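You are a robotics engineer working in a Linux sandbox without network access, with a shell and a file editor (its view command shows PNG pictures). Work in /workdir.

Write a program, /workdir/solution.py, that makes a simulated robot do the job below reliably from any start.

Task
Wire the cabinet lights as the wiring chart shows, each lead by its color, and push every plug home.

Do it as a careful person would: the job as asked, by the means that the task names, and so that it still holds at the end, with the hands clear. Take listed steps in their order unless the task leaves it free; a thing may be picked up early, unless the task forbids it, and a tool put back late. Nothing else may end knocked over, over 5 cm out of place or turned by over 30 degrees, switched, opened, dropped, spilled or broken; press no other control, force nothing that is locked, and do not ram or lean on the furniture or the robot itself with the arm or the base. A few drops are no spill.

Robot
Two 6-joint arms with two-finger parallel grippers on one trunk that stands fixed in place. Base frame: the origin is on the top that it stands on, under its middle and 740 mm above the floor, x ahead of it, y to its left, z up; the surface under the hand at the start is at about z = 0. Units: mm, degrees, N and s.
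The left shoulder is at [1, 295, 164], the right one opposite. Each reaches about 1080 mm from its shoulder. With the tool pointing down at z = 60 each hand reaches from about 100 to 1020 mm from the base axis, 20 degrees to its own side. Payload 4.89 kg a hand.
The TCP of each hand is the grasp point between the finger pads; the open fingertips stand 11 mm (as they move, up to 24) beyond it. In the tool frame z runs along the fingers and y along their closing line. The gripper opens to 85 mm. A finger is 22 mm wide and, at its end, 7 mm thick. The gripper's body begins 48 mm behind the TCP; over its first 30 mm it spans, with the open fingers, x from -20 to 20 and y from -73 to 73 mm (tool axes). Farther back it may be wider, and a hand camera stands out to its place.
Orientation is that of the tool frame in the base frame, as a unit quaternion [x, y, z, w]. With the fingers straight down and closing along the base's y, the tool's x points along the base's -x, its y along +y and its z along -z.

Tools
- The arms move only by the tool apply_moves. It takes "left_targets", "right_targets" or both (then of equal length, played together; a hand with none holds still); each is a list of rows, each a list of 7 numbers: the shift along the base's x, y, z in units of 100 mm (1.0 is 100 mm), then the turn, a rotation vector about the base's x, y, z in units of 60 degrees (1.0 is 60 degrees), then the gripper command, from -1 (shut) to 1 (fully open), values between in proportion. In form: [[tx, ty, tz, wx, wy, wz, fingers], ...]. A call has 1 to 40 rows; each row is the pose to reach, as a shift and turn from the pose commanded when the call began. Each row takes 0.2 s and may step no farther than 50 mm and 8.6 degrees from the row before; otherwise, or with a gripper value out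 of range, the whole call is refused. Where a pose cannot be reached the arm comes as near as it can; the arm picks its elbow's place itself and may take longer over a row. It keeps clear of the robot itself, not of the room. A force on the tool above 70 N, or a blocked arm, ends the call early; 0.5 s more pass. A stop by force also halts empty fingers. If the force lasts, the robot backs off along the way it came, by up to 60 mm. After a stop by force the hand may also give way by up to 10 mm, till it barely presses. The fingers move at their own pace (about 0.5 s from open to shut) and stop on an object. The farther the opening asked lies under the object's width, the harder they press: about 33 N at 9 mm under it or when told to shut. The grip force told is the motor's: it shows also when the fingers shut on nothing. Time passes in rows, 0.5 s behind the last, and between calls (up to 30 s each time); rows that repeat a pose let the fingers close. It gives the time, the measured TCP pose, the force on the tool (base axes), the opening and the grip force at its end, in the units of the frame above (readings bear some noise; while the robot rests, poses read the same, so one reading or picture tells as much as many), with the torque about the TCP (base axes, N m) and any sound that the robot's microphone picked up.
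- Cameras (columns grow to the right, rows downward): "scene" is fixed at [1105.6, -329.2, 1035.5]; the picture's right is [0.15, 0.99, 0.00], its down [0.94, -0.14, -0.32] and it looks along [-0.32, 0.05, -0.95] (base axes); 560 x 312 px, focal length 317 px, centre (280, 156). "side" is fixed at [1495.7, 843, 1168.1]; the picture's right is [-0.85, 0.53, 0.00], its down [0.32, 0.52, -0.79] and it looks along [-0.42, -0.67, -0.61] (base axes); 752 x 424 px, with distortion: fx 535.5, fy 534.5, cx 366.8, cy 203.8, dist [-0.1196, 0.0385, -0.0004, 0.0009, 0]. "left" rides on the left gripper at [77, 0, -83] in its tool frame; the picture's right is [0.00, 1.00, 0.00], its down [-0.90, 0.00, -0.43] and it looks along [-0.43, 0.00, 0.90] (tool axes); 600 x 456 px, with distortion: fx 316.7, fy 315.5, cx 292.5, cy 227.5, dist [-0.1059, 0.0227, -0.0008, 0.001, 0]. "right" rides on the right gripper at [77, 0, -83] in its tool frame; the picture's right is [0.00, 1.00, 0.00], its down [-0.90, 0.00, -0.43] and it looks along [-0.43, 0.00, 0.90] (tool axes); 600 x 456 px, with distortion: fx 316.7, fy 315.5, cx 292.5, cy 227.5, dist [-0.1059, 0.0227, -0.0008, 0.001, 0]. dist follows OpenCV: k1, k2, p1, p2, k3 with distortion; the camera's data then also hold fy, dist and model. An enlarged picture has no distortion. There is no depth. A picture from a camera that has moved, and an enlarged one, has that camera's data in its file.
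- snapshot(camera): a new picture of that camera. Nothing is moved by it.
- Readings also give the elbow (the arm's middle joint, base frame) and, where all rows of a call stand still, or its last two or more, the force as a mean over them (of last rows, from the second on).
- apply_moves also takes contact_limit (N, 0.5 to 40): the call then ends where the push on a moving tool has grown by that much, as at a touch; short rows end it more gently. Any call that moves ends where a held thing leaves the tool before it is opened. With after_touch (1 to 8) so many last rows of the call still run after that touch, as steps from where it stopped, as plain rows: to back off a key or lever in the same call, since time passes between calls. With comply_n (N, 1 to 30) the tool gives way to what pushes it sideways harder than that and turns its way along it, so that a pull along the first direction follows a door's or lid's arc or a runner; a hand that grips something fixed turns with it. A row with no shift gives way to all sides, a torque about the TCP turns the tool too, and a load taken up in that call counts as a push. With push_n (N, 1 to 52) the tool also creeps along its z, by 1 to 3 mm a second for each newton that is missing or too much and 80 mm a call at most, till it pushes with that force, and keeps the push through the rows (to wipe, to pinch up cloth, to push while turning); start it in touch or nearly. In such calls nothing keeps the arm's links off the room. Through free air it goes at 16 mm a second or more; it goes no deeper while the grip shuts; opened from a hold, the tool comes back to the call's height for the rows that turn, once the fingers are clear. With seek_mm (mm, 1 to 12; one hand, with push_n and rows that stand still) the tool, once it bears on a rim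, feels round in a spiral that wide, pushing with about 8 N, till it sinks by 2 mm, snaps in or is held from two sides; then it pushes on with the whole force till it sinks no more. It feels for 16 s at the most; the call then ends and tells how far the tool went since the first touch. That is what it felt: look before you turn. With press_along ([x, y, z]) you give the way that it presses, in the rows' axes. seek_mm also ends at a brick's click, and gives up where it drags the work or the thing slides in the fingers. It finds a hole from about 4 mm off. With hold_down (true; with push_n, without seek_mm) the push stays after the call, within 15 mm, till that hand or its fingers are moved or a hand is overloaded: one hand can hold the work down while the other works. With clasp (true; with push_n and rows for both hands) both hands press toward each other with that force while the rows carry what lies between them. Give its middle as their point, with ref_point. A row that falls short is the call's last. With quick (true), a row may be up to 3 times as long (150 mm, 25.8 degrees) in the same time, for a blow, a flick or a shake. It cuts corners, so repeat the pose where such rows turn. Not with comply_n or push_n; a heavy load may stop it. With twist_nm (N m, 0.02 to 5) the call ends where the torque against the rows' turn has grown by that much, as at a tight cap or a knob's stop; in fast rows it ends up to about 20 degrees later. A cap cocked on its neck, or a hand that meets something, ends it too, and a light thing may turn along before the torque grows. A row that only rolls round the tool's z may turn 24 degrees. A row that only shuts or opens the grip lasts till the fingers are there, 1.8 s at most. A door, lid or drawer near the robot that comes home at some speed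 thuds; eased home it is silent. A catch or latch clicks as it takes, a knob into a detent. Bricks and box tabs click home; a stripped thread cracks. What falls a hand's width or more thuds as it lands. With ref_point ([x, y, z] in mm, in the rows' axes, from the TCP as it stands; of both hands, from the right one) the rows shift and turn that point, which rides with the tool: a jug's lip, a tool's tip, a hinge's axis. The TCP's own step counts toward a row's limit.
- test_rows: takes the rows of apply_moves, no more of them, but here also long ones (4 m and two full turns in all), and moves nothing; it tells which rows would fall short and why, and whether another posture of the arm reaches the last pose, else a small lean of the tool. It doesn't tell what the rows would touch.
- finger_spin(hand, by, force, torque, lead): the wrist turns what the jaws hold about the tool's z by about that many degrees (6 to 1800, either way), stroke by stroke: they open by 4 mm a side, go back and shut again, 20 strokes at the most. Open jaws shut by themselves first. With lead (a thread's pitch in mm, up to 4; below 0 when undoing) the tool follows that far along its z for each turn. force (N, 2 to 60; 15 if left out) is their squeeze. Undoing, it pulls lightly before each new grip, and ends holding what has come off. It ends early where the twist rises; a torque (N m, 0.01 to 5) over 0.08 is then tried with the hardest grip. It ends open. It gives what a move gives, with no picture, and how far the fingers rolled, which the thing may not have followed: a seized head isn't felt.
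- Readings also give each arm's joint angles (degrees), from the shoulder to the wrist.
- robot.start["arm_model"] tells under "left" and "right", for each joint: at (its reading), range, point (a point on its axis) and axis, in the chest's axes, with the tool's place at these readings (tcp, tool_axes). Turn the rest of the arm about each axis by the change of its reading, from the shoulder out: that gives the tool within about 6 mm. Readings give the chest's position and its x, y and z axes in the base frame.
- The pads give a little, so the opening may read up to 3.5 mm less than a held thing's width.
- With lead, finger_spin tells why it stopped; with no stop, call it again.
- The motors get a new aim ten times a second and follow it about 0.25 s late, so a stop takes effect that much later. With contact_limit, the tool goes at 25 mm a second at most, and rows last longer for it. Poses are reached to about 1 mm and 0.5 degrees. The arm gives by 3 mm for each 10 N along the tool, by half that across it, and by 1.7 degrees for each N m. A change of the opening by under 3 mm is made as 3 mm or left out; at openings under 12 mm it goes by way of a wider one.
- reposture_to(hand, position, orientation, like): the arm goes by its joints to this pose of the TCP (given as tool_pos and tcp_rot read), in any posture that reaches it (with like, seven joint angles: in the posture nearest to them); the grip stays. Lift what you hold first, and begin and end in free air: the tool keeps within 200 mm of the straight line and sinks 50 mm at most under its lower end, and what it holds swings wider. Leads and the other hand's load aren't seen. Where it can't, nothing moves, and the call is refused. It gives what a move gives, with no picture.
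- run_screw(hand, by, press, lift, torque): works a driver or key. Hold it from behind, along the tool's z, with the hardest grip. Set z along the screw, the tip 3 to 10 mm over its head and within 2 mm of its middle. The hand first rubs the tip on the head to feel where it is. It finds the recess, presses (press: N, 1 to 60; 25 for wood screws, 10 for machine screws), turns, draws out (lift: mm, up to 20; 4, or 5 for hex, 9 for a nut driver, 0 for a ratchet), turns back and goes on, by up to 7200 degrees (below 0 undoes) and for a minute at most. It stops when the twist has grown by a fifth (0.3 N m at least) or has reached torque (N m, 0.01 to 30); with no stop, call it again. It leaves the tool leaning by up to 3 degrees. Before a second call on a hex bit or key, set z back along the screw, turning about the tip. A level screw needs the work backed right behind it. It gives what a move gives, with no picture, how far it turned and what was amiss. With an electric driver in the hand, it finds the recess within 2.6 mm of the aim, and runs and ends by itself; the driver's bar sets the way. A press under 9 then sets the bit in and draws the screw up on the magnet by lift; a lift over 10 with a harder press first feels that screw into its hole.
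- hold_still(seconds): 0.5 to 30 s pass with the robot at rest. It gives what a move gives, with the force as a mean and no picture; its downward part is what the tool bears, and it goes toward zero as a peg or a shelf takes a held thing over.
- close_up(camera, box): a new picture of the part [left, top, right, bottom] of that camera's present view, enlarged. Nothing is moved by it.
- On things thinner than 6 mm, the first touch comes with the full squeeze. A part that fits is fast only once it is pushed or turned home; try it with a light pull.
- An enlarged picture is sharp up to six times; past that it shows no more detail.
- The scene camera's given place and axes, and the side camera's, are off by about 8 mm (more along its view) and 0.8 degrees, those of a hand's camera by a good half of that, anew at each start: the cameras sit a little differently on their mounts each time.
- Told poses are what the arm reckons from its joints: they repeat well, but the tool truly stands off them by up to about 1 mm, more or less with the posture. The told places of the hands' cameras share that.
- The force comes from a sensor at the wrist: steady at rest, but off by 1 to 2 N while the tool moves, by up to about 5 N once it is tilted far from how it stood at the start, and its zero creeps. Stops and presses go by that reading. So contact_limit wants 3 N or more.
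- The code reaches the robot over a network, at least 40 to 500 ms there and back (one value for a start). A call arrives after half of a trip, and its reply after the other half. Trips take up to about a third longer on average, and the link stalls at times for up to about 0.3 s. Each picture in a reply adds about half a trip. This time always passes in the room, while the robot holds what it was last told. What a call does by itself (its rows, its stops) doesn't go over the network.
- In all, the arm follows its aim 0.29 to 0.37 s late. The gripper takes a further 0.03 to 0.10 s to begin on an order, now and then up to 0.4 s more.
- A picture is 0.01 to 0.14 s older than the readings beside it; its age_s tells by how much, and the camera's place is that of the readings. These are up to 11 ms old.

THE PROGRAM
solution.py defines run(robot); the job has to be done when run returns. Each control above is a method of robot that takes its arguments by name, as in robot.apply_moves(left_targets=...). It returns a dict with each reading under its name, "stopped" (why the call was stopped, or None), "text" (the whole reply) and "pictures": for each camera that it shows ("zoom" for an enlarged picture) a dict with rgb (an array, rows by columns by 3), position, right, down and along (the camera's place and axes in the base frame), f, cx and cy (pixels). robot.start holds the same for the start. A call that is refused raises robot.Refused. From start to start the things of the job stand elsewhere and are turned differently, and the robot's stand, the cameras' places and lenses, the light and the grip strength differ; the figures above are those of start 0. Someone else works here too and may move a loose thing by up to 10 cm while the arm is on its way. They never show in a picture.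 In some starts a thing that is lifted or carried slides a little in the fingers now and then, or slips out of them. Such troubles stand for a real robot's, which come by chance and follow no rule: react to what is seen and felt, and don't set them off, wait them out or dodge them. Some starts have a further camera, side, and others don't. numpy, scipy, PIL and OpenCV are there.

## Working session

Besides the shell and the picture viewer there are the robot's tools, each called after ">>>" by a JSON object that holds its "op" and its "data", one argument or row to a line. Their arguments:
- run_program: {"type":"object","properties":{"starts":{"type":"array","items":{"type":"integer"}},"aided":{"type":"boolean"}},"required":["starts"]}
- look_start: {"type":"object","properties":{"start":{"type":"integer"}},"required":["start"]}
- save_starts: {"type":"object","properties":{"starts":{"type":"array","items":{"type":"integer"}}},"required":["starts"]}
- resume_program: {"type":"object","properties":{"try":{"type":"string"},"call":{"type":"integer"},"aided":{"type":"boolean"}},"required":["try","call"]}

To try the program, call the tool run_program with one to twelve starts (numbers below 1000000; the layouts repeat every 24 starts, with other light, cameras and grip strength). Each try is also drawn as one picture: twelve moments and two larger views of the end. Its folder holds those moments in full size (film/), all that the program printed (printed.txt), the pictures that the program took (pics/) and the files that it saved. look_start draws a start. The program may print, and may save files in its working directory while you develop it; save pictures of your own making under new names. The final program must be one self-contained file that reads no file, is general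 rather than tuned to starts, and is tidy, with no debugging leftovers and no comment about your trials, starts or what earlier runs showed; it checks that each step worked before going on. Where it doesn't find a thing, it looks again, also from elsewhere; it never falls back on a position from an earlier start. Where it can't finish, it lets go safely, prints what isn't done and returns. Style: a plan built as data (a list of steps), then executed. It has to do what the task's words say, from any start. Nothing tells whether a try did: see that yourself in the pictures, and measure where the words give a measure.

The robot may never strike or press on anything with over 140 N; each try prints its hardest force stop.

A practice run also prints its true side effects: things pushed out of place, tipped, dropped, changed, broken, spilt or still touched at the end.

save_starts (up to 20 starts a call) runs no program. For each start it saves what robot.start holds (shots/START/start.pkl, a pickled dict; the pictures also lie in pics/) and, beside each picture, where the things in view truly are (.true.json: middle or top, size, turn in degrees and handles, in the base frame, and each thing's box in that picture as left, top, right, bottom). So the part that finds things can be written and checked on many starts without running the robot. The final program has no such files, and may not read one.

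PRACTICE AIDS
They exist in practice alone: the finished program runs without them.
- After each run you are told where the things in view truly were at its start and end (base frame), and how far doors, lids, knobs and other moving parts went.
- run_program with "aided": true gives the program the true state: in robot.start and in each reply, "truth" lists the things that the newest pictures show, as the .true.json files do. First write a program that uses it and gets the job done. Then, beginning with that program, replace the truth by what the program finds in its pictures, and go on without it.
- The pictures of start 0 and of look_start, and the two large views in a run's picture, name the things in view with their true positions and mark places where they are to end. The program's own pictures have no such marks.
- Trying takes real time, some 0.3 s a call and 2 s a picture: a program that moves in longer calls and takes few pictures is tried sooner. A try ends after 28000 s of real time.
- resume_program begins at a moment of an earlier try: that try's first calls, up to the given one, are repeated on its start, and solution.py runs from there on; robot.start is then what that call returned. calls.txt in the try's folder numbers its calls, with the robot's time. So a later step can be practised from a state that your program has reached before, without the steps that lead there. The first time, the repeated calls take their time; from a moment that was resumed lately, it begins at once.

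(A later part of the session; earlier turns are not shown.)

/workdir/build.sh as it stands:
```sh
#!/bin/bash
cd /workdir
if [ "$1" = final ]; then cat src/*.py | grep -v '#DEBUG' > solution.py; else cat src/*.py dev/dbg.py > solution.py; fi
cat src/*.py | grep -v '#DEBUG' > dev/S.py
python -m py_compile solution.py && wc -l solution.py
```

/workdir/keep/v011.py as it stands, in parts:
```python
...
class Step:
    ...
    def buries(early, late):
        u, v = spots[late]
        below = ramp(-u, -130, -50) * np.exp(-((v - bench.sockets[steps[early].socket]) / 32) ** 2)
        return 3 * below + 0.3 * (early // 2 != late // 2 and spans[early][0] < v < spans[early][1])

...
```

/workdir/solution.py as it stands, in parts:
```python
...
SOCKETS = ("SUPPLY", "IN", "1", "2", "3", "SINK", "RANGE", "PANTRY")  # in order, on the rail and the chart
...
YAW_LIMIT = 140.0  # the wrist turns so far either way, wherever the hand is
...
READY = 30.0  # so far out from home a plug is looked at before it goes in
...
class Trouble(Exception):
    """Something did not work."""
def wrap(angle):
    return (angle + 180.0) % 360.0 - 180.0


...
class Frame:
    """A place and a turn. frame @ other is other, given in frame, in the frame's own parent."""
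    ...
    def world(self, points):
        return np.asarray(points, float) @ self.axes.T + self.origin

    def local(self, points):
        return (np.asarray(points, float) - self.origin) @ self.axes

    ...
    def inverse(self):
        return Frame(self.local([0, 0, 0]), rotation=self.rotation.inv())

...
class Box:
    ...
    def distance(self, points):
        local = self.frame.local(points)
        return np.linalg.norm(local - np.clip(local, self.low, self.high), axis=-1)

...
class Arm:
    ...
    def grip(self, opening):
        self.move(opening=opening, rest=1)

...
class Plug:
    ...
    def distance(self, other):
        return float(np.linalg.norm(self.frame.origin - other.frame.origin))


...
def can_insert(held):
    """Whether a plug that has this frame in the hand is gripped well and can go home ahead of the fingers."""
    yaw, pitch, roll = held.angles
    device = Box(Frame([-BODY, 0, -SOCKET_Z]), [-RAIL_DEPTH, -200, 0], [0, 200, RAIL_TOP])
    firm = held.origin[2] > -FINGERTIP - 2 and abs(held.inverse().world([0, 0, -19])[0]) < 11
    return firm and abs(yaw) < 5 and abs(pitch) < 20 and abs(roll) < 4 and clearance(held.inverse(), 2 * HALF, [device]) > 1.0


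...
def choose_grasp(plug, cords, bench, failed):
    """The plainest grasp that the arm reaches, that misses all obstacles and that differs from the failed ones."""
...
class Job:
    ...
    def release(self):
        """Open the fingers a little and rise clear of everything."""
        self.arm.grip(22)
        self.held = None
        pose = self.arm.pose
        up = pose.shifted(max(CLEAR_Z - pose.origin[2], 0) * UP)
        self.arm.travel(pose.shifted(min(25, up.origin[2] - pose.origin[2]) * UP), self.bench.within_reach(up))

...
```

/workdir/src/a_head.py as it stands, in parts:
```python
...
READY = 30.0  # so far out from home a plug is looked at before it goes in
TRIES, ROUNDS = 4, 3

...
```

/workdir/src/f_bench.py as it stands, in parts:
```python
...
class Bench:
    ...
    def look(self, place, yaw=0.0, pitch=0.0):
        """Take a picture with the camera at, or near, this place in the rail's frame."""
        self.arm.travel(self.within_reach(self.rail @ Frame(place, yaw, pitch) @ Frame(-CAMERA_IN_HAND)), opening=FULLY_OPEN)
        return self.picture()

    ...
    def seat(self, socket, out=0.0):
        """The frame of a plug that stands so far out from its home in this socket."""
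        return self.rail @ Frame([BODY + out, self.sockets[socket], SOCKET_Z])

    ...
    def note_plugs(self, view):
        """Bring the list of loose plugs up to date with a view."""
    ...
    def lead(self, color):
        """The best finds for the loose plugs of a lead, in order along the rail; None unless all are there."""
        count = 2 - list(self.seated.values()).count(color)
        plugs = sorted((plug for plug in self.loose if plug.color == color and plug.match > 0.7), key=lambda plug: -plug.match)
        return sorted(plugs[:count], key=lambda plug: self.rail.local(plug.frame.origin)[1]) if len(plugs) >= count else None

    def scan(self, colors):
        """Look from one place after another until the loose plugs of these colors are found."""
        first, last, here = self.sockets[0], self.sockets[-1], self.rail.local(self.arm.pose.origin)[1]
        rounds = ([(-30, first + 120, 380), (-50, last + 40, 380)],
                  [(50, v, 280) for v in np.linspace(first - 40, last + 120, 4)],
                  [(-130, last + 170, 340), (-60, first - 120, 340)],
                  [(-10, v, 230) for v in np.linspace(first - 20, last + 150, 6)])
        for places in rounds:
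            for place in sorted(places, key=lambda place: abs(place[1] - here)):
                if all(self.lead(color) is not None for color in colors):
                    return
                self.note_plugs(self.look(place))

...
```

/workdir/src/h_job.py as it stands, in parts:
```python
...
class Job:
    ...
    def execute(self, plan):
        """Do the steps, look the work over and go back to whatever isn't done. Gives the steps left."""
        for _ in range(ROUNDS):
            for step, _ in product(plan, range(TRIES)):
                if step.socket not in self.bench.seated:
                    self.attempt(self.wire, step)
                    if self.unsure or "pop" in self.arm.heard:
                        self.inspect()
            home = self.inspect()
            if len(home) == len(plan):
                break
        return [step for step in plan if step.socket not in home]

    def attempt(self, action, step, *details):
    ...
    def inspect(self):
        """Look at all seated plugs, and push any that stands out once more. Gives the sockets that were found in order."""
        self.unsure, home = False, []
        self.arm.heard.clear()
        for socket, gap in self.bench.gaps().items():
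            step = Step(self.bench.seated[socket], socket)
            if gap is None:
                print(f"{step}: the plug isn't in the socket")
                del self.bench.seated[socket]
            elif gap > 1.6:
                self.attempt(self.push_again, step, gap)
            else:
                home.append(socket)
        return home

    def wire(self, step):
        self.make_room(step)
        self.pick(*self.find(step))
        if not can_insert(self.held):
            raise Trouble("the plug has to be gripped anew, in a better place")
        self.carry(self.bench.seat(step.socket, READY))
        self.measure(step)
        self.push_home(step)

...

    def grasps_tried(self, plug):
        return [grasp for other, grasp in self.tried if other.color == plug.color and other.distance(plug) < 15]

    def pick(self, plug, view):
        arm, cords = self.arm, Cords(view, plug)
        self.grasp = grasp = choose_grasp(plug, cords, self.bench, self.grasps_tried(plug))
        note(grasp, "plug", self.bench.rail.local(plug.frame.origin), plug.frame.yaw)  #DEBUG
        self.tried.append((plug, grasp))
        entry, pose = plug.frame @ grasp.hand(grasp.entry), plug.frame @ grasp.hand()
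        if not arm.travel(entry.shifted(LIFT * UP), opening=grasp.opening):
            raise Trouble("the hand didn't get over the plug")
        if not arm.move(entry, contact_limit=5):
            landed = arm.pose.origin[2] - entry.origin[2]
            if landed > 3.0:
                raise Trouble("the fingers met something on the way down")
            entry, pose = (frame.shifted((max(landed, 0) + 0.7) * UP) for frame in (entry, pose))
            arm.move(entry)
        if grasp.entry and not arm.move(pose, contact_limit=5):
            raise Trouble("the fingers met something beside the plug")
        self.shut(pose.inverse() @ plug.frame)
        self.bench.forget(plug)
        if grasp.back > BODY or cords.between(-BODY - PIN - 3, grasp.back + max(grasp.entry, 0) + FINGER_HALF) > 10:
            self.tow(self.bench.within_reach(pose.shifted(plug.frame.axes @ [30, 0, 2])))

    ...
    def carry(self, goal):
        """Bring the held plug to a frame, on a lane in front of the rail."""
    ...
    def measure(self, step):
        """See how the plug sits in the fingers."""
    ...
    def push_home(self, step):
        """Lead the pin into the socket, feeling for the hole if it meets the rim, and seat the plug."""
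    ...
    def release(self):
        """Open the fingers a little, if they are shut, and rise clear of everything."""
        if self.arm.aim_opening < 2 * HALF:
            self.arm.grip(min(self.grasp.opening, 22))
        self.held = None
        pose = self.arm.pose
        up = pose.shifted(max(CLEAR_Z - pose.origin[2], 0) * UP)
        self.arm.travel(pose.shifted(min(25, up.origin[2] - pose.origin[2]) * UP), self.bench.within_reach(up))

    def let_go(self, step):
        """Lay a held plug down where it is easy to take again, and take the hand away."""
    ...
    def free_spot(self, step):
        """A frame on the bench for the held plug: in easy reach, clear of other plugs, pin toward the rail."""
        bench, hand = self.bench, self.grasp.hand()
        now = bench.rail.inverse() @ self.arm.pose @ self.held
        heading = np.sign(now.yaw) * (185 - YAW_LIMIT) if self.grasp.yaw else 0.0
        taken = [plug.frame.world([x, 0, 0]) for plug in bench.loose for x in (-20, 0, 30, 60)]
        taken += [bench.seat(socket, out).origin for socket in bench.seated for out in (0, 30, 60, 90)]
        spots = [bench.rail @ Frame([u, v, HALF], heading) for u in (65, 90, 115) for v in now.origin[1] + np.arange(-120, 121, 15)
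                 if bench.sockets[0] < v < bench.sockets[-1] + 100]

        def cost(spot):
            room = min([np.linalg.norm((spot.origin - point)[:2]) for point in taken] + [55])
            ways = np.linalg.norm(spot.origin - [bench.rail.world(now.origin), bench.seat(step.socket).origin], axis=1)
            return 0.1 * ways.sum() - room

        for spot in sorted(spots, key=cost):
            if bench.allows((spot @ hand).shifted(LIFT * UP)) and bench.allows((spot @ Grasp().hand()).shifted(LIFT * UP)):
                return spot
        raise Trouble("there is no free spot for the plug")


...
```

```bash
cd /workdir && python - <<'EOF'
def sub(path, old, new):
    s=open(path).read()
    assert s.count(old)==1,(path,old,s.count(old))
    open(path,'w').write(s.replace(old,new))
p='src/h_job.py'
sub(p,'''                if step.socket not in self.bench.seated:
                    self.attempt(self.wire, step)
                    if self.unsure or "pop" in self.arm.heard:
                        self.inspect()
''','''                if step.socket in self.bench.seated:
                    continue
                for other in plan:
                    if self.buries(step, other):
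                        self.attempt(self.lay_aside, other)
                self.attempt(self.wire, step)
                if self.unsure or "pop" in self.arm.heard:
                    self.inspect()
''')
s=open(p).read()
a=s.index('    def wire(self, step):'); b=s.index('    def grasps_tried(self, plug):')
s=s[:a]+'''    def buries(self, step, other):
        """Whether the plug of a step, once seated, would cover the lying plug of another lead's step."""
        plug = self.bench.plug_for(other)
        if plug is None or other.color == step.color or other.socket in self.bench.seated:
            return False
        out, aside, _ = self.bench.seat(step.socket).local(plug.frame.origin)
        return out < 70 and abs(aside) < 24

    def lay_aside(self, step):
        self.pick(*self.find(step))
        self.let_go(step)

    def wire(self, step):
        self.pick(*self.find(step))
        if not can_insert(self.held):
            raise Trouble("the plug has to be gripped anew, in a better place")
        self.carry(self.bench.seat(step.socket, READY))
        self.measure(step)
        self.push_home(step)

    def find(self, step):
        """Look at the plug for this step from close above. Gives the plug and the view."""
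        bench = self.bench
        for _ in range(4):
            bench.scan([step.color])
            plug = bench.plug_for(step) or next((plug for plug in bench.loose if plug.color == step.color), None)
            if plug is None:
                break
            above = bench.rail.inverse() @ plug.frame
            yaw = above.yaw if abs(above.yaw) <= YAW_LIMIT else wrap(above.yaw + 180)
            place = Frame(above.origin, yaw).world([-35, 0, 210])
            view = bench.look([max(place[0], min(above.origin[0], 10)), *place[1:]], yaw)
            for seen in bench.note_plugs(view):
                if seen.color == step.color and seen.distance(plug) < 25:
                    return seen, view
            bench.forget(plug)
        raise Trouble("the plug isn't found")

'''+s[b:]
open(p,'w').write(s)
sub(p,'''    def grasps_tried(self, plug):
        return [grasp for other, grasp in self.tried if other.color == plug.color and other.distance(plug) < 15]

''','')
sub(p,'''        self.grasp = grasp = choose_grasp(plug, cords, self.bench, self.grasps_tried(plug))
''','''        tried = [grasp for other, grasp in self.tried if other.color == plug.color and other.distance(plug) < 15]
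        self.grasp = grasp = choose_grasp(plug, cords, self.bench, tried)
''')
sub(p,"self.arm.grip(min(self.grasp.opening, 22))","self.arm.grip(22)")
sub(p,'''        taken += [bench.seat(socket, out).origin for socket in bench.seated for out in (0, 30, 60, 90)]
''','''        taken += [bench.seat(socket, out).origin for socket in range(len(SOCKETS)) for out in (0, 30, 60, 90)
                  if socket != step.socket and (out < 90 or socket in bench.seated)]
''')
sub('src/f_bench.py','''    def scan(self, colors):''','''    def plug_for(self, step):
        """The loose plug that is to go into a step's socket, or None."""
        plugs = self.lead(step.color)
        return plugs[0 if step.socket == self.wiring[step.color][0] else -1] if plugs else None

    def forget(self, plug):
        self.loose = [other for other in self.loose if other is not plug]

    def scan(self, colors):''')
EOF
./build.sh && python -m pyflakes solution.py 2>/dev/null | head
```

```text
1223 solution.py
```

>>> {"op": "run_program", "data": {
  "starts": [46,25,27,29,31,32],
  "aided": true
}}

```text
start 46: the program ran to its end; ended at 283 s after 132 calls; force stops 0; side effects: none; picture: runs/012_start46/film.png
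truly, at the start (base frame, mm): red light lead middle [807.0, -640.0, 3.0]; red plug middle [690.0, -663.0, 7.0], turned 79.0 degrees; red plug middle [709.0, -569.0, 7.0], turned 77.0 degrees; yellow light lead middle [838.0, -537.0, 3.0]; yellow plug middle [720.0, -509.0, 7.0], turned 53.0 degrees; yellow plug middle [780.0, -433.0, 7.0], turned 52.0 degrees; blue light lead middle [785.0, -210.0, 3.0]; blue plug middle [692.0, -286.0, 7.0], turned 105.0 degrees; blue plug middle [667.0, -193.0, 7.0], turned 105.0 degrees; green light lead middle [720.0, -62.0, 3.0]; green plug middle [604.0, -90.0, 7.0], turned 80.0 degrees; green plug middle [620.0, 4.0, 7.0], turned 80.0 degrees; contents label middle [610.0, 145.0, 75.0], turned 90.0 degrees; label feeder middle [584.0, 145.0, 38.0], turned 90.0 degrees; wiring chart middle [419.0, -426.0, 133.0], turned 96.0 degrees; shelf pin tub middle [705.0, 85.0, 17.0], turned 90.0 degrees
truly, at the end (base frame, mm): red light lead middle [762.0, -632.0, 18.0]; red plug middle [654.0, -680.0, 36.0], turned 90.0 degrees; red plug middle [654.0, -582.0, 36.0], turned 90.0 degrees; yellow light lead middle [742.0, -416.0, 15.0]; yellow plug middle [654.0, -544.0, 36.0], turned 90.0 degrees; yellow plug middle [656.0, -286.0, 34.0], turned 88.0 degrees; blue light lead middle [761.0, -443.0, 18.0]; blue plug middle [654.0, -506.0, 36.0], turned 90.0 degrees; blue plug middle [654.0, -380.0, 36.0], turned 90.0 degrees; green light lead middle [738.0, -330.0, 23.0]; green plug middle [654.0, -468.0, 36.0], turned 90.0 degrees; green plug middle [654.0, -190.0, 36.0], turned 90.0 degrees; wiring chart middle [419.0, -426.0, 133.0], turned 96.0 degrees; shelf pin tub middle [705.0, 85.0, 17.0], turned 90.0 degrees; bumper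 box middle [780.0, 85.0, 10.0], turned 88.0 degrees; hinge box middle [855.0, 85.0, 20.0], turned 88.0 degrees
Plan: red lead into SUPPLY; red lead into IN; yellow lead into 1; blue lead into 2; yellow lead into RANGE; blue lead into SINK; green lead into 3; green lead into PANTRY
blue lead into SINK: the plug has to be gripped anew, in a better place
All plugs are home.
time 283.2 calls 132

start 25: the program ran to its end; ended at 310 s after 120 calls; force stops 0; side effects: none; picture: runs/012_start25/film.png
truly, at the start (base frame, mm): red light lead middle [943.0, -619.0, 3.0]; red plug middle [825.0, -640.0, 7.0], turned 76.0 degrees; red plug middle [848.0, -546.0, 7.0], turned 76.0 degrees; yellow light lead middle [937.0, -473.0, 3.0]; yellow plug middle [818.0, -490.0, 7.0], turned 75.0 degrees; yellow plug middle [843.0, -398.0, 7.0], turned 75.0 degrees; blue light lead middle [996.0, -179.0, 3.0]; blue plug middle [896.0, -245.0, 7.0], turned 100.0 degrees; blue plug middle [879.0, -148.0, 8.0], turned 99.0 degrees; green light lead middle [896.0, -106.0, 3.0]; green plug middle [812.0, -191.0, 7.0], turned 111.0 degrees; green plug middle [777.0, -101.0, 7.0], turned 111.0 degrees; wiring chart middle [482.0, -428.0, 133.0], turned 92.0 degrees; contents label middle [710.0, 195.0, 75.0], turned 90.0 degrees; label feeder middle [684.0, 195.0, 38.0], turned 90.0 degrees; shelf pin tub middle [805.0, 135.0, 17.0], turned 90.0 degrees
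truly, at the end (base frame, mm): red light lead middle [862.0, -580.0, 18.0]; red plug middle [754.0, -630.0, 36.0], turned 90.0 degrees; red plug middle [754.0, -532.0, 36.0], turned 90.0 degrees; yellow light lead middle [842.0, -364.0, 17.0]; yellow plug middle [754.0, -494.0, 36.0], turned 90.0 degrees; yellow plug middle [754.0, -235.0, 36.0], turned 90.0 degrees; blue light lead middle [861.0, -394.0, 17.0]; blue plug middle [754.0, -456.0, 36.0], turned 90.0 degrees; blue plug middle [754.0, -330.0, 36.0], turned 90.0 degrees; green light lead middle [838.0, -280.0, 21.0]; green plug middle [755.0, -418.0, 35.0], turned 90.0 degrees; green plug middle [755.0, -140.0, 35.0], turned 90.0 degrees; shelf pin tub middle [805.0, 135.0, 17.0], turned 90.0 degrees; bumper box middle [880.0, 135.0, 10.0], turned 88.0 degrees; hinge box middle [955.0, 135.0, 20.0], turned 88.0 degrees; wiring chart middle [483.0, -428.0, 133.0], turned 92.0 degrees
Plan: yellow lead into RANGE; yellow lead into 1; red lead into IN; red lead into SUPPLY; blue lead into 2; blue lead into SINK; green lead into 3; green lead into PANTRY
All plugs are home.
time 308.6 calls 120

start 27: the program ran to its end; ended at 265 s after 120 calls; force stops 0; side effects: none; picture: runs/012_start27/film.png
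truly, at the start (base frame, mm): red light lead middle [810.0, -732.0, 3.0]; red plug middle [691.0, -717.0, 7.0], turned 59.0 degrees; red plug middle [740.0, -635.0, 7.0], turned 59.0 degrees; yellow light lead middle [825.0, -463.0, 3.0]; yellow plug middle [712.0, -503.0, 7.0], turned 86.0 degrees; yellow plug middle [719.0, -407.0, 7.0], turned 86.0 degrees; blue light lead middle [890.0, -224.0, 3.0]; blue plug middle [809.0, -312.0, 7.0], turned 114.0 degrees; blue plug middle [770.0, -225.0, 7.0], turned 114.0 degrees; green light lead middle [857.0, -83.0, 3.0]; green plug middle [740.0, -110.0, 7.0], turned 79.0 degrees; green plug middle [758.0, -15.0, 7.0], turned 79.0 degrees; wiring chart middle [403.0, -491.0, 133.0], turned 89.0 degrees; contents label middle [610.0, 145.0, 75.0], turned 90.0 degrees; label feeder middle [584.0, 145.0, 38.0], turned 90.0 degrees; shelf pin tub middle [705.0, 85.0, 17.0], turned 90.0 degrees
truly, at the end (base frame, mm): red light lead middle [762.0, -629.0, 18.0]; red plug middle [654.0, -680.0, 36.0], turned 90.0 degrees; red plug middle [654.0, -582.0, 36.0], turned 90.0 degrees; yellow light lead middle [742.0, -414.0, 17.0]; yellow plug middle [654.0, -544.0, 36.0], turned 90.0 degrees; yellow plug middle [654.0, -285.0, 36.0], turned 90.0 degrees; blue light lead middle [761.0, -444.0, 18.0]; blue plug middle [654.0, -506.0, 36.0], turned 90.0 degrees; blue plug middle [654.0, -380.0, 36.0], turned 90.0 degrees; green light lead middle [738.0, -330.0, 23.0]; green plug middle [654.0, -468.0, 36.0], turned 90.0 degrees; green plug middle [654.0, -190.0, 36.0], turned 90.0 degrees; shelf pin tub middle [705.0, 85.0, 17.0], turned 90.0 degrees; bumper box middle [780.0, 85.0, 10.0], turned 88.0 degrees; wiring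 chart middle [403.0, -491.0, 133.0], turned 89.0 degrees; hinge box middle [855.0, 85.0, 20.0], turned 88.0 degrees
Plan: yellow lead into RANGE; yellow lead into 1; red lead into IN; red lead into SUPPLY; blue lead into 2; blue lead into SINK; green lead into 3; green lead into PANTRY
All plugs are home.
time 264.7 calls 120

start 29: the program ran to its end; ended at 302 s after 122 calls; force stops 0; side effects: none; picture: runs/012_start29/film.png
truly, at the start (base frame, mm): red light lead middle [885.0, -694.0, 3.0]; red plug middle [765.0, -695.0, 7.0], turned 67.0 degrees; red plug middle [803.0, -607.0, 7.0], turned 67.0 degrees; yellow light lead middle [915.0, -411.0, 3.0]; yellow plug middle [838.0, -478.0, 7.0], turned 122.0 degrees; yellow plug middle [786.0, -396.0, 7.0], turned 122.0 degrees; blue light lead middle [968.0, -323.0, 3.0]; blue plug middle [856.0, -366.0, 7.0], turned 88.0 degrees; blue plug middle [860.0, -270.0, 7.0], turned 88.0 degrees; green light lead middle [919.0, -67.0, 3.0]; green plug middle [837.0, -154.0, 7.0], turned 113.0 degrees; green plug middle [799.0, -66.0, 7.0], turned 113.0 degrees; wiring chart middle [508.0, -496.0, 133.0], turned 90.0 degrees; contents label middle [710.0, 145.0, 75.0], turned 90.0 degrees; label feeder middle [684.0, 145.0, 38.0], turned 90.0 degrees; shelf pin tub middle [805.0, 85.0, 17.0], turned 90.0 degrees
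truly, at the end (base frame, mm): red light lead middle [863.0, -629.0, 18.0]; red plug middle [755.0, -680.0, 36.0], turned 90.0 degrees; red plug middle [755.0, -582.0, 36.0], turned 90.0 degrees; yellow light lead middle [840.0, -423.0, 18.0]; yellow plug middle [754.0, -544.0, 36.0], turned 90.0 degrees; yellow plug middle [754.0, -285.0, 36.0], turned 90.0 degrees; blue light lead middle [861.0, -443.0, 18.0]; blue plug middle [754.0, -506.0, 36.0], turned 90.0 degrees; blue plug middle [754.0, -380.0, 36.0], turned 90.0 degrees; green light lead middle [838.0, -330.0, 23.0]; green plug middle [754.0, -468.0, 36.0], turned 90.0 degrees; green plug middle [754.0, -190.0, 36.0], turned 90.0 degrees; shelf pin tub middle [805.0, 85.0, 17.0], turned 90.0 degrees; bumper box middle [880.0, 85.0, 10.0], turned 88.0 degrees; wiring chart middle [508.0, -496.0, 133.0], turned 90.0 degrees; hinge box middle [955.0, 85.0, 20.0], turned 88.0 degrees
Plan: red lead into IN; red lead into SUPPLY; yellow lead into RANGE; yellow lead into 1; blue lead into 2; blue lead into SINK; green lead into 3; green lead into PANTRY
All plugs are home.
time 301.4 calls 122

start 31: the program ran to its end; ended at 325 s after 130 calls; force stops 0; side effects: none; picture: runs/012_start31/film.png
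truly, at the start (base frame, mm): red light lead middle [832.0, -705.0, 3.0]; red plug middle [712.0, -700.0, 7.0], turned 64.0 degrees; red plug middle [754.0, -614.0, 7.0], turned 64.0 degrees; yellow light lead middle [829.0, -507.0, 3.0]; yellow plug middle [711.0, -489.0, 7.0], turned 58.0 degrees; yellow plug middle [761.0, -408.0, 7.0], turned 58.0 degrees; blue light lead middle [852.0, -299.0, 3.0]; blue plug middle [741.0, -345.0, 7.0], turned 89.0 degrees; blue plug middle [743.0, -249.0, 7.0], turned 89.0 degrees; green light lead middle [886.0, -145.0, 3.0]; green plug middle [768.0, -126.0, 7.0], turned 57.0 degrees; green plug middle [820.0, -45.0, 7.0], turned 57.0 degrees; wiring chart middle [458.0, -435.0, 133.0], turned 84.0 degrees; contents label middle [660.0, 145.0, 75.0], turned 90.0 degrees; label feeder middle [634.0, 145.0, 38.0], turned 90.0 degrees; shelf pin tub middle [755.0, 85.0, 17.0], turned 90.0 degrees
truly, at the end (base frame, mm): red light lead middle [813.0, -629.0, 17.0]; red plug middle [705.0, -680.0, 35.0], turned 90.0 degrees; red plug middle [704.0, -582.0, 36.0], turned 90.0 degrees; yellow light lead middle [793.0, -415.0, 19.0]; yellow plug middle [704.0, -544.0, 36.0], turned 90.0 degrees; yellow plug middle [704.0, -285.0, 36.0], turned 89.0 degrees; blue light lead middle [811.0, -444.0, 17.0]; blue plug middle [704.0, -506.0, 36.0], turned 90.0 degrees; blue plug middle [705.0, -380.0, 37.0], turned 90.0 degrees; green light lead middle [788.0, -330.0, 23.0]; green plug middle [704.0, -468.0, 36.0], turned 90.0 degrees; green plug middle [705.0, -190.0, 35.0], turned 90.0 degrees; wiring chart middle [458.0, -435.0, 133.0], turned 84.0 degrees; shelf pin tub middle [755.0, 85.0, 17.0], turned 90.0 degrees; bumper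 box middle [830.0, 85.0, 10.0], turned 88.0 degrees; hinge box middle [905.0, 85.0, 20.0], turned 88.0 degrees
Plan: red lead into IN; red lead into SUPPLY; yellow lead into RANGE; yellow lead into 1; blue lead into 2; blue lead into SINK; green lead into 3; green lead into PANTRY
blue lead into SINK: the plug has to be gripped anew, in a better place
All plugs are home.
time 324.8 calls 130

start 32: the program ran to its end; ended at 293 s after 133 calls; force stops 0; side effects: none; picture: runs/012_start32/film.png
truly, at the start (base frame, mm): red light lead middle [930.0, -584.0, 3.0]; red plug middle [810.0, -583.0, 7.0], turned 66.0 degrees; red plug middle [848.0, -495.0, 7.0], turned 66.0 degrees; yellow light lead middle [892.0, -391.0, 3.0]; yellow plug middle [782.0, -437.0, 7.0], turned 89.0 degrees; yellow plug middle [783.0, -341.0, 7.0], turned 89.0 degrees; blue light lead middle [933.0, -203.0, 3.0]; blue plug middle [865.0, -301.0, 7.0], turned 121.0 degrees; blue plug middle [815.0, -219.0, 7.0], turned 121.0 degrees; green light lead middle [884.0, -46.0, 3.0]; green plug middle [765.0, -34.0, 7.0], turned 60.0 degrees; green plug middle [812.0, 50.0, 7.0], turned 60.0 degrees; wiring chart middle [531.0, -419.0, 133.0], turned 93.0 degrees; contents label middle [710.0, 195.0, 75.0], turned 90.0 degrees; label feeder middle [684.0, 195.0, 38.0], turned 90.0 degrees
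truly, at the end (base frame, mm): red light lead middle [863.0, -582.0, 18.0]; red plug middle [755.0, -630.0, 36.0], turned 90.0 degrees; red plug middle [754.0, -532.0, 36.0], turned 90.0 degrees; yellow light lead middle [842.0, -364.0, 17.0]; yellow plug middle [754.0, -494.0, 36.0], turned 90.0 degrees; yellow plug middle [754.0, -235.0, 36.0], turned 90.0 degrees; blue light lead middle [861.0, -394.0, 17.0]; blue plug middle [754.0, -456.0, 36.0], turned 90.0 degrees; blue plug middle [755.0, -330.0, 35.0], turned 90.0 degrees; green light lead middle [838.0, -279.0, 22.0]; green plug middle [754.0, -418.0, 36.0], turned 91.0 degrees; green plug middle [754.0, -140.0, 36.0], turned 90.0 degrees; wiring chart middle [531.0, -419.0, 133.0], turned 93.0 degrees; shelf pin tub middle [805.0, 135.0, 17.0], turned 90.0 degrees; bumper box middle [880.0, 135.0, 10.0], turned 88.0 degrees; hinge box middle [955.0, 135.0, 20.0], turned 88.0 degrees
Plan: red lead into SUPPLY; red lead into IN; yellow lead into RANGE; yellow lead into 1; blue lead into 2; blue lead into SINK; green lead into 3; green lead into PANTRY
All plugs are home.
time 293.3 calls 133
```

```bash
cd /workdir && sed -n '/wire yellow lead into RANGE/,$p' runs/012_start46/log.txt | grep -v "picture call" | cut -c1-230 | head -75; grep inspect runs/012_start46/log.txt
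```

```text
===== wire yellow lead into RANGE
  #67 t 134.0 r pos [ 814.2 -458.3  133.7] [-36.4   0.3  -0.3] err [ 0.4  0.1 -0.3] F [ 0.  -0.4  0.1] open 84.7 j4 67.6   
  plugs: y[138.  92.]/-37 m0.88 e[0.8 0.4 0. ]/-0
Grasp(back=3, yaw=0.0, pitch=0, roll=0, opening=24, entry=0, tips=2.0) plug [138.49  91.91   7.  ] -36.61631837340176
  #69 t 137.8 r pos [ 781.5 -434.9   83.9] [-36.5   0.2   0.3] err [-0.  -0.3 -0.1] F [0.8 0.  0.6] open 24.1 j4 79.2   
  #70 t 140.9 r pos [ 781.4 -434.8   25.9] [-36.9  -0.2   0.2] err [-0.1 -0.2 -0.1] F [0.2 0.  0.8] open 24.1 j4 82.1 {'contact_limit': 5}  
  #71 t 142.0 r pos [ 781.6 -434.8   26.2] [-36.8  -0.2  -0.3] err [ 0.1 -0.2  0.2] F [-0.1 -0.3  0.6] open 14.0 j4 81.8   
  #72 t 152.9 r pos [ 687.6 -285.    54.7] [ 0.1 -0.1 -0. ] err [ 0.  -0.  -0.3] F [ 0.6 -0.1  0.3] open 14.0 j4 96.7 {'contact_limit': 7}  
  held: nominal [ -3.   0. -19.] shift [-0.45  0.26  0.  ] pitch 0.0 match 0.960/0.963 true [0.36 0.01 0.31]
  #74 t 155.2 r pos [ 663.4 -285.1   55.1] [ 0.1 -0.6 -0. ] err [1.9 0.1 0.1] F [ 7.4  0.6 -1.5] open 14.0 j4 101.4 {'contact_limit': 28}  
  #75 t 156.3 r pos [ 656.4 -285.4   55.4] [ 0.  -1.1  0. ] err [ 4.4 -0.1  0.4] F [16.5  0.5 -4.1] open 14.0 j4 103.0 {'contact_limit': 35} heard: snap 
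pressed 6 -1.23 {'snap'}
  #76 t 157.2 r pos [ 656.7 -285.4   55.1] [ 0.1 -0.3 -0. ] err [ 0.4 -0.2  0.1] F [ 1.9 -0.1 -0.5] open 14.0 j4 102.3   
  #77 t 158.3 r pos [ 656.7 -285.4   55.1] [ 0.1 -0.2 -0. ] err [ 0.4 -0.2  0.1] F [ 0.8 -0.1  0. ] open 22.8 j4 102.3   
  #78 t 159.6 r pos [ 656.7 -285.1  115.6] [ 0.1 -0.3 -0. ] err [0.  0.3 0.6] F [ 0.2  0.  -0.1] open 22.8 j4 98.8   
===== wire blue lead into SINK
  #79 t 161.1 r pos [ 724.5 -182.8  133.8] [14.5  0.2 -0.3] err [-0.6 -0.1 -0.2] F [ 0.  -0.8  0.5] open 85.0 j4 79.2   
  plugs: y[127. 622.]/-86 m0.63 e[ 373.5 -139.1   29. ]/86 | b[ 61. 260.]/-53 m0.94 e[-0.4  0.7  0. ]/0 | g[-37. 435.]/-10 m0.96 e[-0.   0.3  0. ]/0
  #81 t 165.5 r pos [ 727.3 -298.5  134.1] [-53.1  -0.2   0.5] err [ 0.5 -0.2  0.1] F [0.3 0.4 0.1] open 85.0 j4 85.2   
  plugs: b[ 61. 260.]/-53 m0.94 e[0.1 0.8 0. ]/0
Grasp(back=38, yaw=0.0, pitch=0, roll=0, opening=24, entry=0, tips=1.0) plug [ 60.76 260.39   7.  ] -53.030226956943906
  #83 t 169.5 r pos [ 724.1 -295.1   82.8] [-53.   -0.2  -0.2] err [-0.1 -0.4 -0.2] F [ 0.3 -0.1  0.6] open 24.5 j4 88.6   
  #84 t 172.5 r pos [ 724.1 -294.2   26.8] [-53.    0.4  -0.3] err [-0.1  0.5  1.8] F [-1.7  0.2  5.1] open 24.5 j4 90.8 {'contact_limit': 5}  
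  #85 t 173.6 r pos [ 723.1 -294.4   27.2] [-52.9   0.5  -0.3] err [-1.1  0.3  2.2] F [-5.6 -0.4  6.7] open 3.1 j4 91.0   
  #86 t 175.7 r pos [ 741.4 -317.4   27.6] [-52.9   0.6  -0.2] err [-0.8  1.3  0.6] F [-2.4  0.6  4.1] open 2.8 j4 88.2 {'contact_limit': 7}  
TROUBLE the plug has to be gripped anew, in a better place
  #87 t 181.9 r pos [ 744.4 -347.8   36.5] [-0.1 -0.1  0.2] err [ 0.8 -0.8 -0.5] F [ 0.5 -0.2  0.9] open 2.8 j4 88.5 {'contact_limit': 7}  
  #88 t 183.3 r pos [ 744.4 -347.5   27.6] [-0.1 -0.1  0.2] err [0.  0.3 2.1] F [-0.3 -0.2  1.9] open 2.8 j4 88.8 {'contact_limit': 4}  STOP stopped in row 1 (right hand): the force on the tool changed by as much as was asked; the
  #89 t 184.4 r pos [ 744.4 -347.5   27.7] [-0.1 -0.1  0.2] err [0.  0.  0.1] F [ 0.2 -0.3  1.1] open 22.0 j4 88.8   
  #90 t 185.9 r pos [ 744.5 -347.8  114.7] [-0.1 -0.1  0.2] err [ 0.1 -0.3 -0.3] F [0.4 0.3 0.1] open 22.0 j4 84.3   
===== wire blue lead into SINK
  #91 t 187.6 r pos [ 748.5 -347.4  136.6] [-0.1 -0.2 -0.5] err [0.1 0.  0.1] F [ 0.3  0.  -0.2] open 85.0 j4 82.0   
  plugs: b[ 66. 187.]/-23 m0.96 e[ 0.3 -0.1  0. ]/0
Grasp(back=3, yaw=0.0, pitch=0, roll=0, opening=24, entry=0, tips=2.0) plug [ 66.21 186.99   7.  ] -23.212912268428937
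  #93 t 190.9 r pos [ 709.6 -339.    83.8] [-23.5  -0.1   0.2] err [ 0.  -0.  -0.2] F [ 0.4 -0.3  0.7] open 24.5 j4 92.9   
  #94 t 193.9 r pos [ 709.8 -339.    26.3] [-23.    0.    0.2] err [ 0.2 -0.   0.3] F [ 0.3 -0.2  0.7] open 24.5 j4 95.4 {'contact_limit': 5}  
  #95 t 195.0 r pos [ 709.9 -339.    26.5] [-23.    0.    0.2] err [ 0.3 -0.   0.5] F [ 0.2 -0.3  1.2] open 14.0 j4 95.4   
  #96 t 201.4 r pos [ 687.9 -380.    55. ] [-0.1  0.1  0.3] err [ 0.3 -0.3 -0. ] F [0.5 0.1 0.6] open 14.0 j4 98.8 {'contact_limit': 7}  
  held: nominal [ -3.  -0. -19.] shift [-0.8   0.06  0.  ] pitch 0.0 match 0.977/0.982 true [ 0.14 -0.12 -0.01]
  #98 t 203.7 r pos [ 663.6 -379.8   55.8] [ 0.3 -0.3 -0.2] err [ 1.7 -0.   0.8] F [7.5 0.  0. ] open 14.0 j4 103.5 {'contact_limit': 28}  
  #99 t 204.8 r pos [ 657.  -379.7   55.8] [ 0.3 -0.8 -0.2] err [4.6 0.1 0.8] F [18.7  0.4 -2.3] open 14.0 j4 105.1 {'contact_limit': 35} heard: snap 
pressed 6 -1.14 {'snap'}
  #100 t 205.7 r pos [ 657.3 -379.7   55.5] [ 0.3  0.  -0.3] err [0.5 0.1 0.5] F [ 3.7 -1.3  1.2] open 14.0 j4 104.4   
  #101 t 206.8 r pos [ 656.3 -379.3   55.2] [ 0.3  0.  -0.3] err [-0.5  0.5  0.2] F [ 0.7 -0.2  0.5] open 22.8 j4 104.6   
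  #102 t 208.1 r pos [ 656.3 -379.3  115.1] [ 0.7 -0.1 -0.6] err [0.  0.  0.1] F [0.3 0.  0.1] open 22.8 j4 101.2   
===== wire green lead into 3
  #103 t 210.6 r pos [679.2 -97.4 134.1] [-10.    0.1  -0.2] err [-0.5  0.4  0.1] F [ 0.2 -0.6  0.3] open 84.7 j4 80.7   
  plugs: y[128. 627.]/-87 m0.66 e[ 381.8 -131.1   27. ]/85 | g[-37. 434.]/-9 m0.93 e[0.5 0.5 0. ]/-1 | g[-20. 529.]/-10 m0.95 e[ 0.1 -0.2  0. ]/0
Grasp(back=3, yaw=0.0, pitch=0, roll=0, opening=24, entry=0, tips=2.0) plug [-37.01 434.41   7.  ] -9.121133288761053
  #105 t 214.1 r pos [606.5 -91.   84.2] [-9.6 -0.2  0.2] err [ 0.1 -0.1  0.2] F [0.7 0.2 0.5] open 23.4 j4 96.1   
  #106 t 217.1 r pos [606.8 -91.2  25.7] [-9.1  0.2 -0.2] err [ 0.4 -0.3 -0.3] F [-0.3  0.1  0.8] open 23.4 j4 98.2 {'contact_limit': 5}  
  #107 t 218.2 r pos [606.9 -91.2  25.7] [-9.1  0.2 -0.2] err [ 0.5 -0.3 -0.3] F [ 0.1 -0.1  1. ] open 14.0 j4 98.2   
  #108 t 242.2 r pos [ 687.3 -467.7   54.6] [ 0.3  0.2 -0.2] err [-0.3 -0.  -0.4] F [0.9 0.1 0.4] open 14.0 j4 98.8 {'contact_limit': 7}  
  held: nominal [ -3.  -0. -19.] shift [-0.24  0.15  0.  ] pitch 0.0 match 0.959/0.961 true [ 0.77 -0.21  0.39]
  #110 t 244.5 r pos [ 663.9 -467.9   54.8] [-0.1 -0.5  0.1] err [ 2.5 -0.1 -0.2] F [ 7.4 -1.3 -2.1] open 14.0 j4 103.6 {'contact_limit': 28}  
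  #111 t 245.6 r pos [ 656.5 -468.    54.8] [-0.1 -0.9  0. ] err [ 4.6 -0.2 -0.2] F [17.7 -0.7 -3.7] open 14.0 j4 105.2 {'contact_limit': 35} heard: snap 
pressed 6 -1.08 {'snap'}
  #112 t 246.5 r pos [ 656.8 -468.1   54.5] [-0.2 -0.1  0.1] err [ 0.5 -0.3 -0.5] F [ 1.8 -0.4 -0.5] open 14.0 j4 104.5   
  #113 t 247.6 r pos [ 656.7 -468.    55.3] [-0.2 -0.1  0.1] err [ 0.4 -0.2  0.3] F [0.7 0.  0.2] open 22.8 j4 104.4   
  #114 t 248.9 r pos [ 656.9 -467.9  115.3] [-0.2 -0.2  0.1] err [0.2 0.1 0.3] F [ 0.3  0.  -0.3] open 22.8 j4 101.0   
===== wire green lead into PANTRY
  #115 t 252.1 r pos [695.5  -3.3 134.1] [-10.2   0.2   0.2] err [-0.3 -0.1  0.1] F [ 0.2 -0.7  0.3] open 85.0 j4 66.9   
  plugs: y[127. 594.]/90 m0.69 e[-354.7  111.4   27. ]/-92 | y[128. 627.]/-91 m0.69 e[ 390.2 -106.2   27. ]/89 | g[ 93. 322.]/-60 m0.90 e[-1.9  0.9  0. ]/-0
  #117 t 255.9 r pos [ 754.7 -239.7  133.4] [-59.5  -0.2   0.1] err [ 0.3 -0.4 -0.6] F [0.4 0.6 0.1] open 85.0 j4 76.9   
  plugs: g[ 92. 323.]/-60 m0.94 e[0.1 0.8 0. ]/-0
Grasp(back=3, yaw=0.0, pitch=0, roll=0, opening=24, entry=0, tips=2.0) plug [ 91.75 323.5    7.  ] -59.70222313700584
  #119 t 260.3 r pos [ 734.2 -203.2   84.3] [-59.9   0.   -0.2] err [0.4 0.6 0.3] F [ 0.4 -0.5  0.6] open 24.1 j4 81.9   
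  #120 t 263.3 r pos [ 733.7 -204.2   25.8] [-59.9   0.   -0.2] err [-0.1 -0.4 -0.2] F [0.3 0.2 1.1] open 24.1 j4 84.7 {'contact_limit': 5}  
  #121 t 264.4 r pos [ 733.7 -204.2   25.7] [-59.9   0.   -0.2] err [-0.1 -0.4 -0.3] F [ 0.4 -0.1  1. ] open 14.0 j4 84.7   
  #122 t 270.5 r pos [ 687.8 -190.1   55.4] [0.1 0.1 0.1] err [ 0.3 -0.2  0.4] F [ 0.5 -0.2  0.3] open 14.0 j4 91.4 {'contact_limit': 7}  
  held: nominal [ -3.   0. -19.] shift [-0.08 -0.06  0.  ] pitch 0.0 match 0.980/0.984 true [0.24 0.07 0.59]
  #124 t 272.8 r pos [ 663.1 -190.2   54.9] [ 0.1 -0.5 -0.1] err [ 2.  -0.3 -0.1] F [ 8.  -1.3 -0.8] open 14.0 j4 96.3 {'contact_limit': 28}  
  #125 t 273.9 r pos [ 656.3 -190.3   54.9] [ 0.  -1.1 -0.1] err [ 4.7 -0.4 -0.1] F [18.6  0.1 -4.2] open 14.0 j4 98.0 {'contact_limit': 35} heard: snap 
pressed 6 -0.92 {'snap'}
  #126 t 274.8 r pos [ 656.5 -190.3   54.6] [ 0.1 -0.3 -0.1] err [ 0.3 -0.4 -0.4] F [ 3.6 -2.2 -1.3] open 14.0 j4 97.3   
inspect 0 -0.6 -0.54 0.94
inspect 1 -0.38 -0.24 0.91
inspect 2 -0.48 0.2 0.94
inspect 3 -0.76 0.12 0.96
inspect 4 -0.8 0.05 0.98
inspect 5 -0.58 -0.8 0.96
inspect 6 1.51 -1.09 0.92
inspect 7 -0.57 -0.08 0.97
```

```bash
cd /workdir && for s in 25 27 29 31 32; do echo $s; grep -E "inspect|pressed|pop" runs/012_start$s/log.txt | tr '\n' ';' | sed 's/inspect/i/g; s/pressed/p/g'; echo; done; ls runs/012_start46 runs/012_start46/film; ls runs/012_start46/pics | tail -4
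```

```text
25
p 6 -0.26 {'snap'};p 6 -0.42 {'snap'};p 6 -1.16 {'snap'};p 6 -0.91 {'snap'};p 6 -0.55 {'snap'};p 6 -0.2 {'snap'};p 6 -1.13 {'snap'};p 6 -0.42 {'snap'};i 0 -0.93 -1.27 0.93;i 1 -0.38 -0.45 0.9;i 2 -0.53 0.12 0.93;i 3 -0.77 0.31 0.95;i 4 -0.28 -0.5 0.95;i 5 -0.81 -1.17 0.96;i 6 -0.05 -0.43 0.9;i 7 0.04 -0.34 0.95;
27
p 6 -0.89 {'snap'};p 6 -0.24 {'snap'};p 6 -1.04 {'snap'};p 6 -0.66 {'snap'};p 6 -1.19 {'snap'};p 6 -0.86 {'snap'};p 6 -1.26 {'snap'};p 6 -1.36 {'snap'};i 0 -0.73 -0.65 0.94;i 1 -0.28 -0.2 0.9;i 2 -0.46 0.2 0.93;i 3 -0.94 0.33 0.96;i 4 -1.14 0.17 0.98;i 5 -1.14 -0.03 0.97;i 6 -0.5 0.38 0.92;i 7 -1.06 0.6 0.98;
29
p 6 -0.91 {'snap'};p 6 -1.11 {'snap'};p 6 -0.56 {'snap'};p 6 -0.69 {'snap'};p 6 -0.25 {'snap'};p 6 -0.76 {'snap'};p 6 -0.3 {'snap'};p 6 -0.38 {'snap'};i 0 -0.52 -0.53 0.94;i 1 -0.16 -0.25 0.9;i 2 -0.18 0.4 0.93;i 3 -0.68 0.46 0.96;i 4 -0.65 0.43 0.98;i 5 -0.41 -0.33 0.96;i 6 0.11 0.13 0.92;i 7 -0.26 0.4 0.97;
31
p 6 -0.37 {'snap'};p 6 -1.15 {'snap'};p 6 -0.11 {'snap'};p 6 -0.17 {'snap'};p 6 -0.12 {'snap'};p 6 0.28 {'snap'};p 6 -0.45 {'snap'};p 6 -0.17 {'snap'};i 0 -0.4 0.45 0.94;i 1 -0.19 0.09 0.9;i 2 -0.27 0.71 0.93;i 3 -0.61 0.82 0.96;i 4 -0.63 0.92 0.98;i 5 -0.36 -0.85 0.94;i 6 -0.17 -0.05 0.92;i 7 -0.32 0.49 0.96;
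32
p 6 -1.14 {'snap'};p 6 -0.97 {'snap'};p 6 -0.94 {'snap'};p 6 -0.71 {'snap'};p 6 -0.93 {'snap'};p 6 -0.73 {'snap'};p 6 -0.87 {'snap'};p 6 -0.63 {'snap'};i 0 -0.57 -0.69 0.92;i 1 -0.08 -0.48 0.89;i 2 -0.57 0.22 0.94;i 3 -1.05 0.14 0.96;i 4 -0.93 0.47 0.97;i 5 -0.26 0.23 0.96;i 6 -0.09 0.02 0.91;i 7 -0.43 0.29 0.97;
runs/012_start46:
calls.txt
film
film.png
held_025.jpg
held_025.pkl
held_037.jpg
held_037.pkl
held_049.jpg
held_049.pkl
held_061.jpg
held_061.pkl
held_073.jpg
held_073.pkl
held_097.jpg
held_097.pkl
held_109.jpg
held_109.pkl
held_123.jpg
held_123.pkl
log.txt
pics
printed.txt
solution.py

runs/012_start46/film:
00_0s.png
01_25s.png
02_40s.png
03_63s.png
04_77s.png
05_101s.png
06_126s.png
07_153s.png
08_172s.png
09_205s.png
10_242s.png
11_283s.png
157_right.json
157_right.png
159_right.json
159_right.png
```

```bash
cd /workdir && ls runs/012_start46/pics | tail -30 | tr '\n' ' '; tail -12 runs/012_start46/log.txt | cut -c1-200; tail -5 runs/012_start46/calls.txt | cut -c1-200; cat dev/tile.py
```

```text
069_right.json 069_right.png 076_zoom.json 076_zoom.png 084_right.json 084_right.png 091_zoom.json 091_zoom.png 099_right.json 099_right.png 101_right.json 101_right.png 113_right.json 113_right.png 119_zoom.json 119_zoom.png 127_right.json 127_right.png 134_zoom.json 134_zoom.png 141_right.json 141_right.png 144_right.json 144_right.png 150_zoom.json 150_zoom.png 157_right.json 157_right.png 159_right.json 159_right.png   picture call 130 snapshot
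inspect 0 -0.6 -0.54 0.94
inspect 1 -0.38 -0.24 0.91
inspect 2 -0.48 0.2 0.94
inspect 3 -0.76 0.12 0.96
inspect 4 -0.8 0.05 0.98
  #131 t 283.2 r pos [ 742.6 -284.5  117. ] [ 0.1 -0.   0.1] err [0.  0.3 0. ] F [ 0.5 -0.5  0.5] open 85.0 j4 82.5   
  picture call 132 snapshot
inspect 5 -0.58 -0.8 0.96
inspect 6 1.51 -1.09 0.92
inspect 7 -0.57 -0.08 0.97
end 283.2
128 277.6 s apply_moves
129 280.3 s apply_moves
130 280.4 s snapshot
131 283.2 s apply_moves
132 283.3 s snapshot
import sys,cv2,numpy as np
out=sys.argv[1]; n=int(sys.argv[2]); sc=float(sys.argv[3])
ims=[]
for f in sys.argv[4:]:
    im=cv2.imread(f); im=cv2.resize(im,None,fx=sc,fy=sc,interpolation=cv2.INTER_AREA if sc<1 else cv2.INTER_CUBIC)
    cv2.putText(im,'/'.join(f.split('/')[-3:]).replace('runs/','').replace('.png',''),(3,14),0,0.45,(255,0,255),1,cv2.LINE_AA); ims.append(im)
H=max(i.shape[0] for i in ims);W=max(i.shape[1] for i in ims)
ims=[cv2.copyMakeBorder(i,0,H-i.shape[0],0,W-i.shape[1],0) for i in ims]
while len(ims)%n: ims.append(ims[0]*0)
cv2.imwrite(out,np.vstack([np.hstack(ims[k:k+n]) for k in range(0,len(ims),n)]))
```

View /workdir/runs/012_start46/pics/159_right.png

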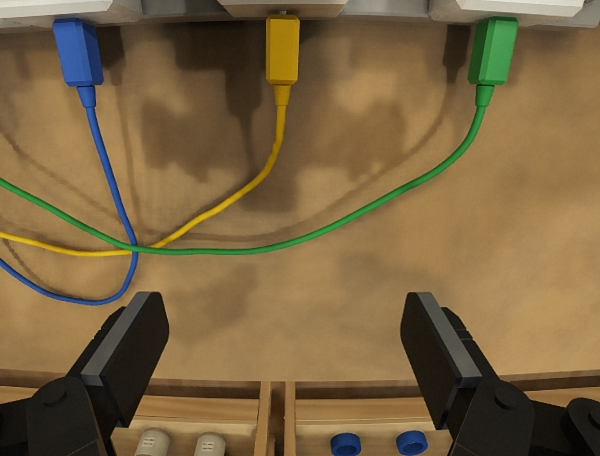

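```bash
cd /workdir && python - <<'EOF'
def sub(path, old, new):
    s=open(path).read()
    assert s.count(old)==1,(path,old,s.count(old))
    open(path,'w').write(s.replace(old,new))
sub('src/h_job.py',"elif gap > 1.6:","elif gap > FLUSH:")
sub('src/a_head.py',"TRIES, ROUNDS = 4, 3","FLUSH = 0.6  # a seated plug that stands out farther is pushed again\nTRIES, ROUNDS = 4, 3")
EOF
./build.sh && sed -i 's/elif gap > FLUSH:/elif gap > FLUSH or LOG.setdefault(("again", socket), LOG["n"]) > LOG["n"] - 1:/' solution.py && grep -n "elif gap" solution.py
```

```text
1224 solution.py
934:            elif gap > FLUSH or LOG.setdefault(("again", socket), LOG["n"]) > LOG["n"] - 1:
```

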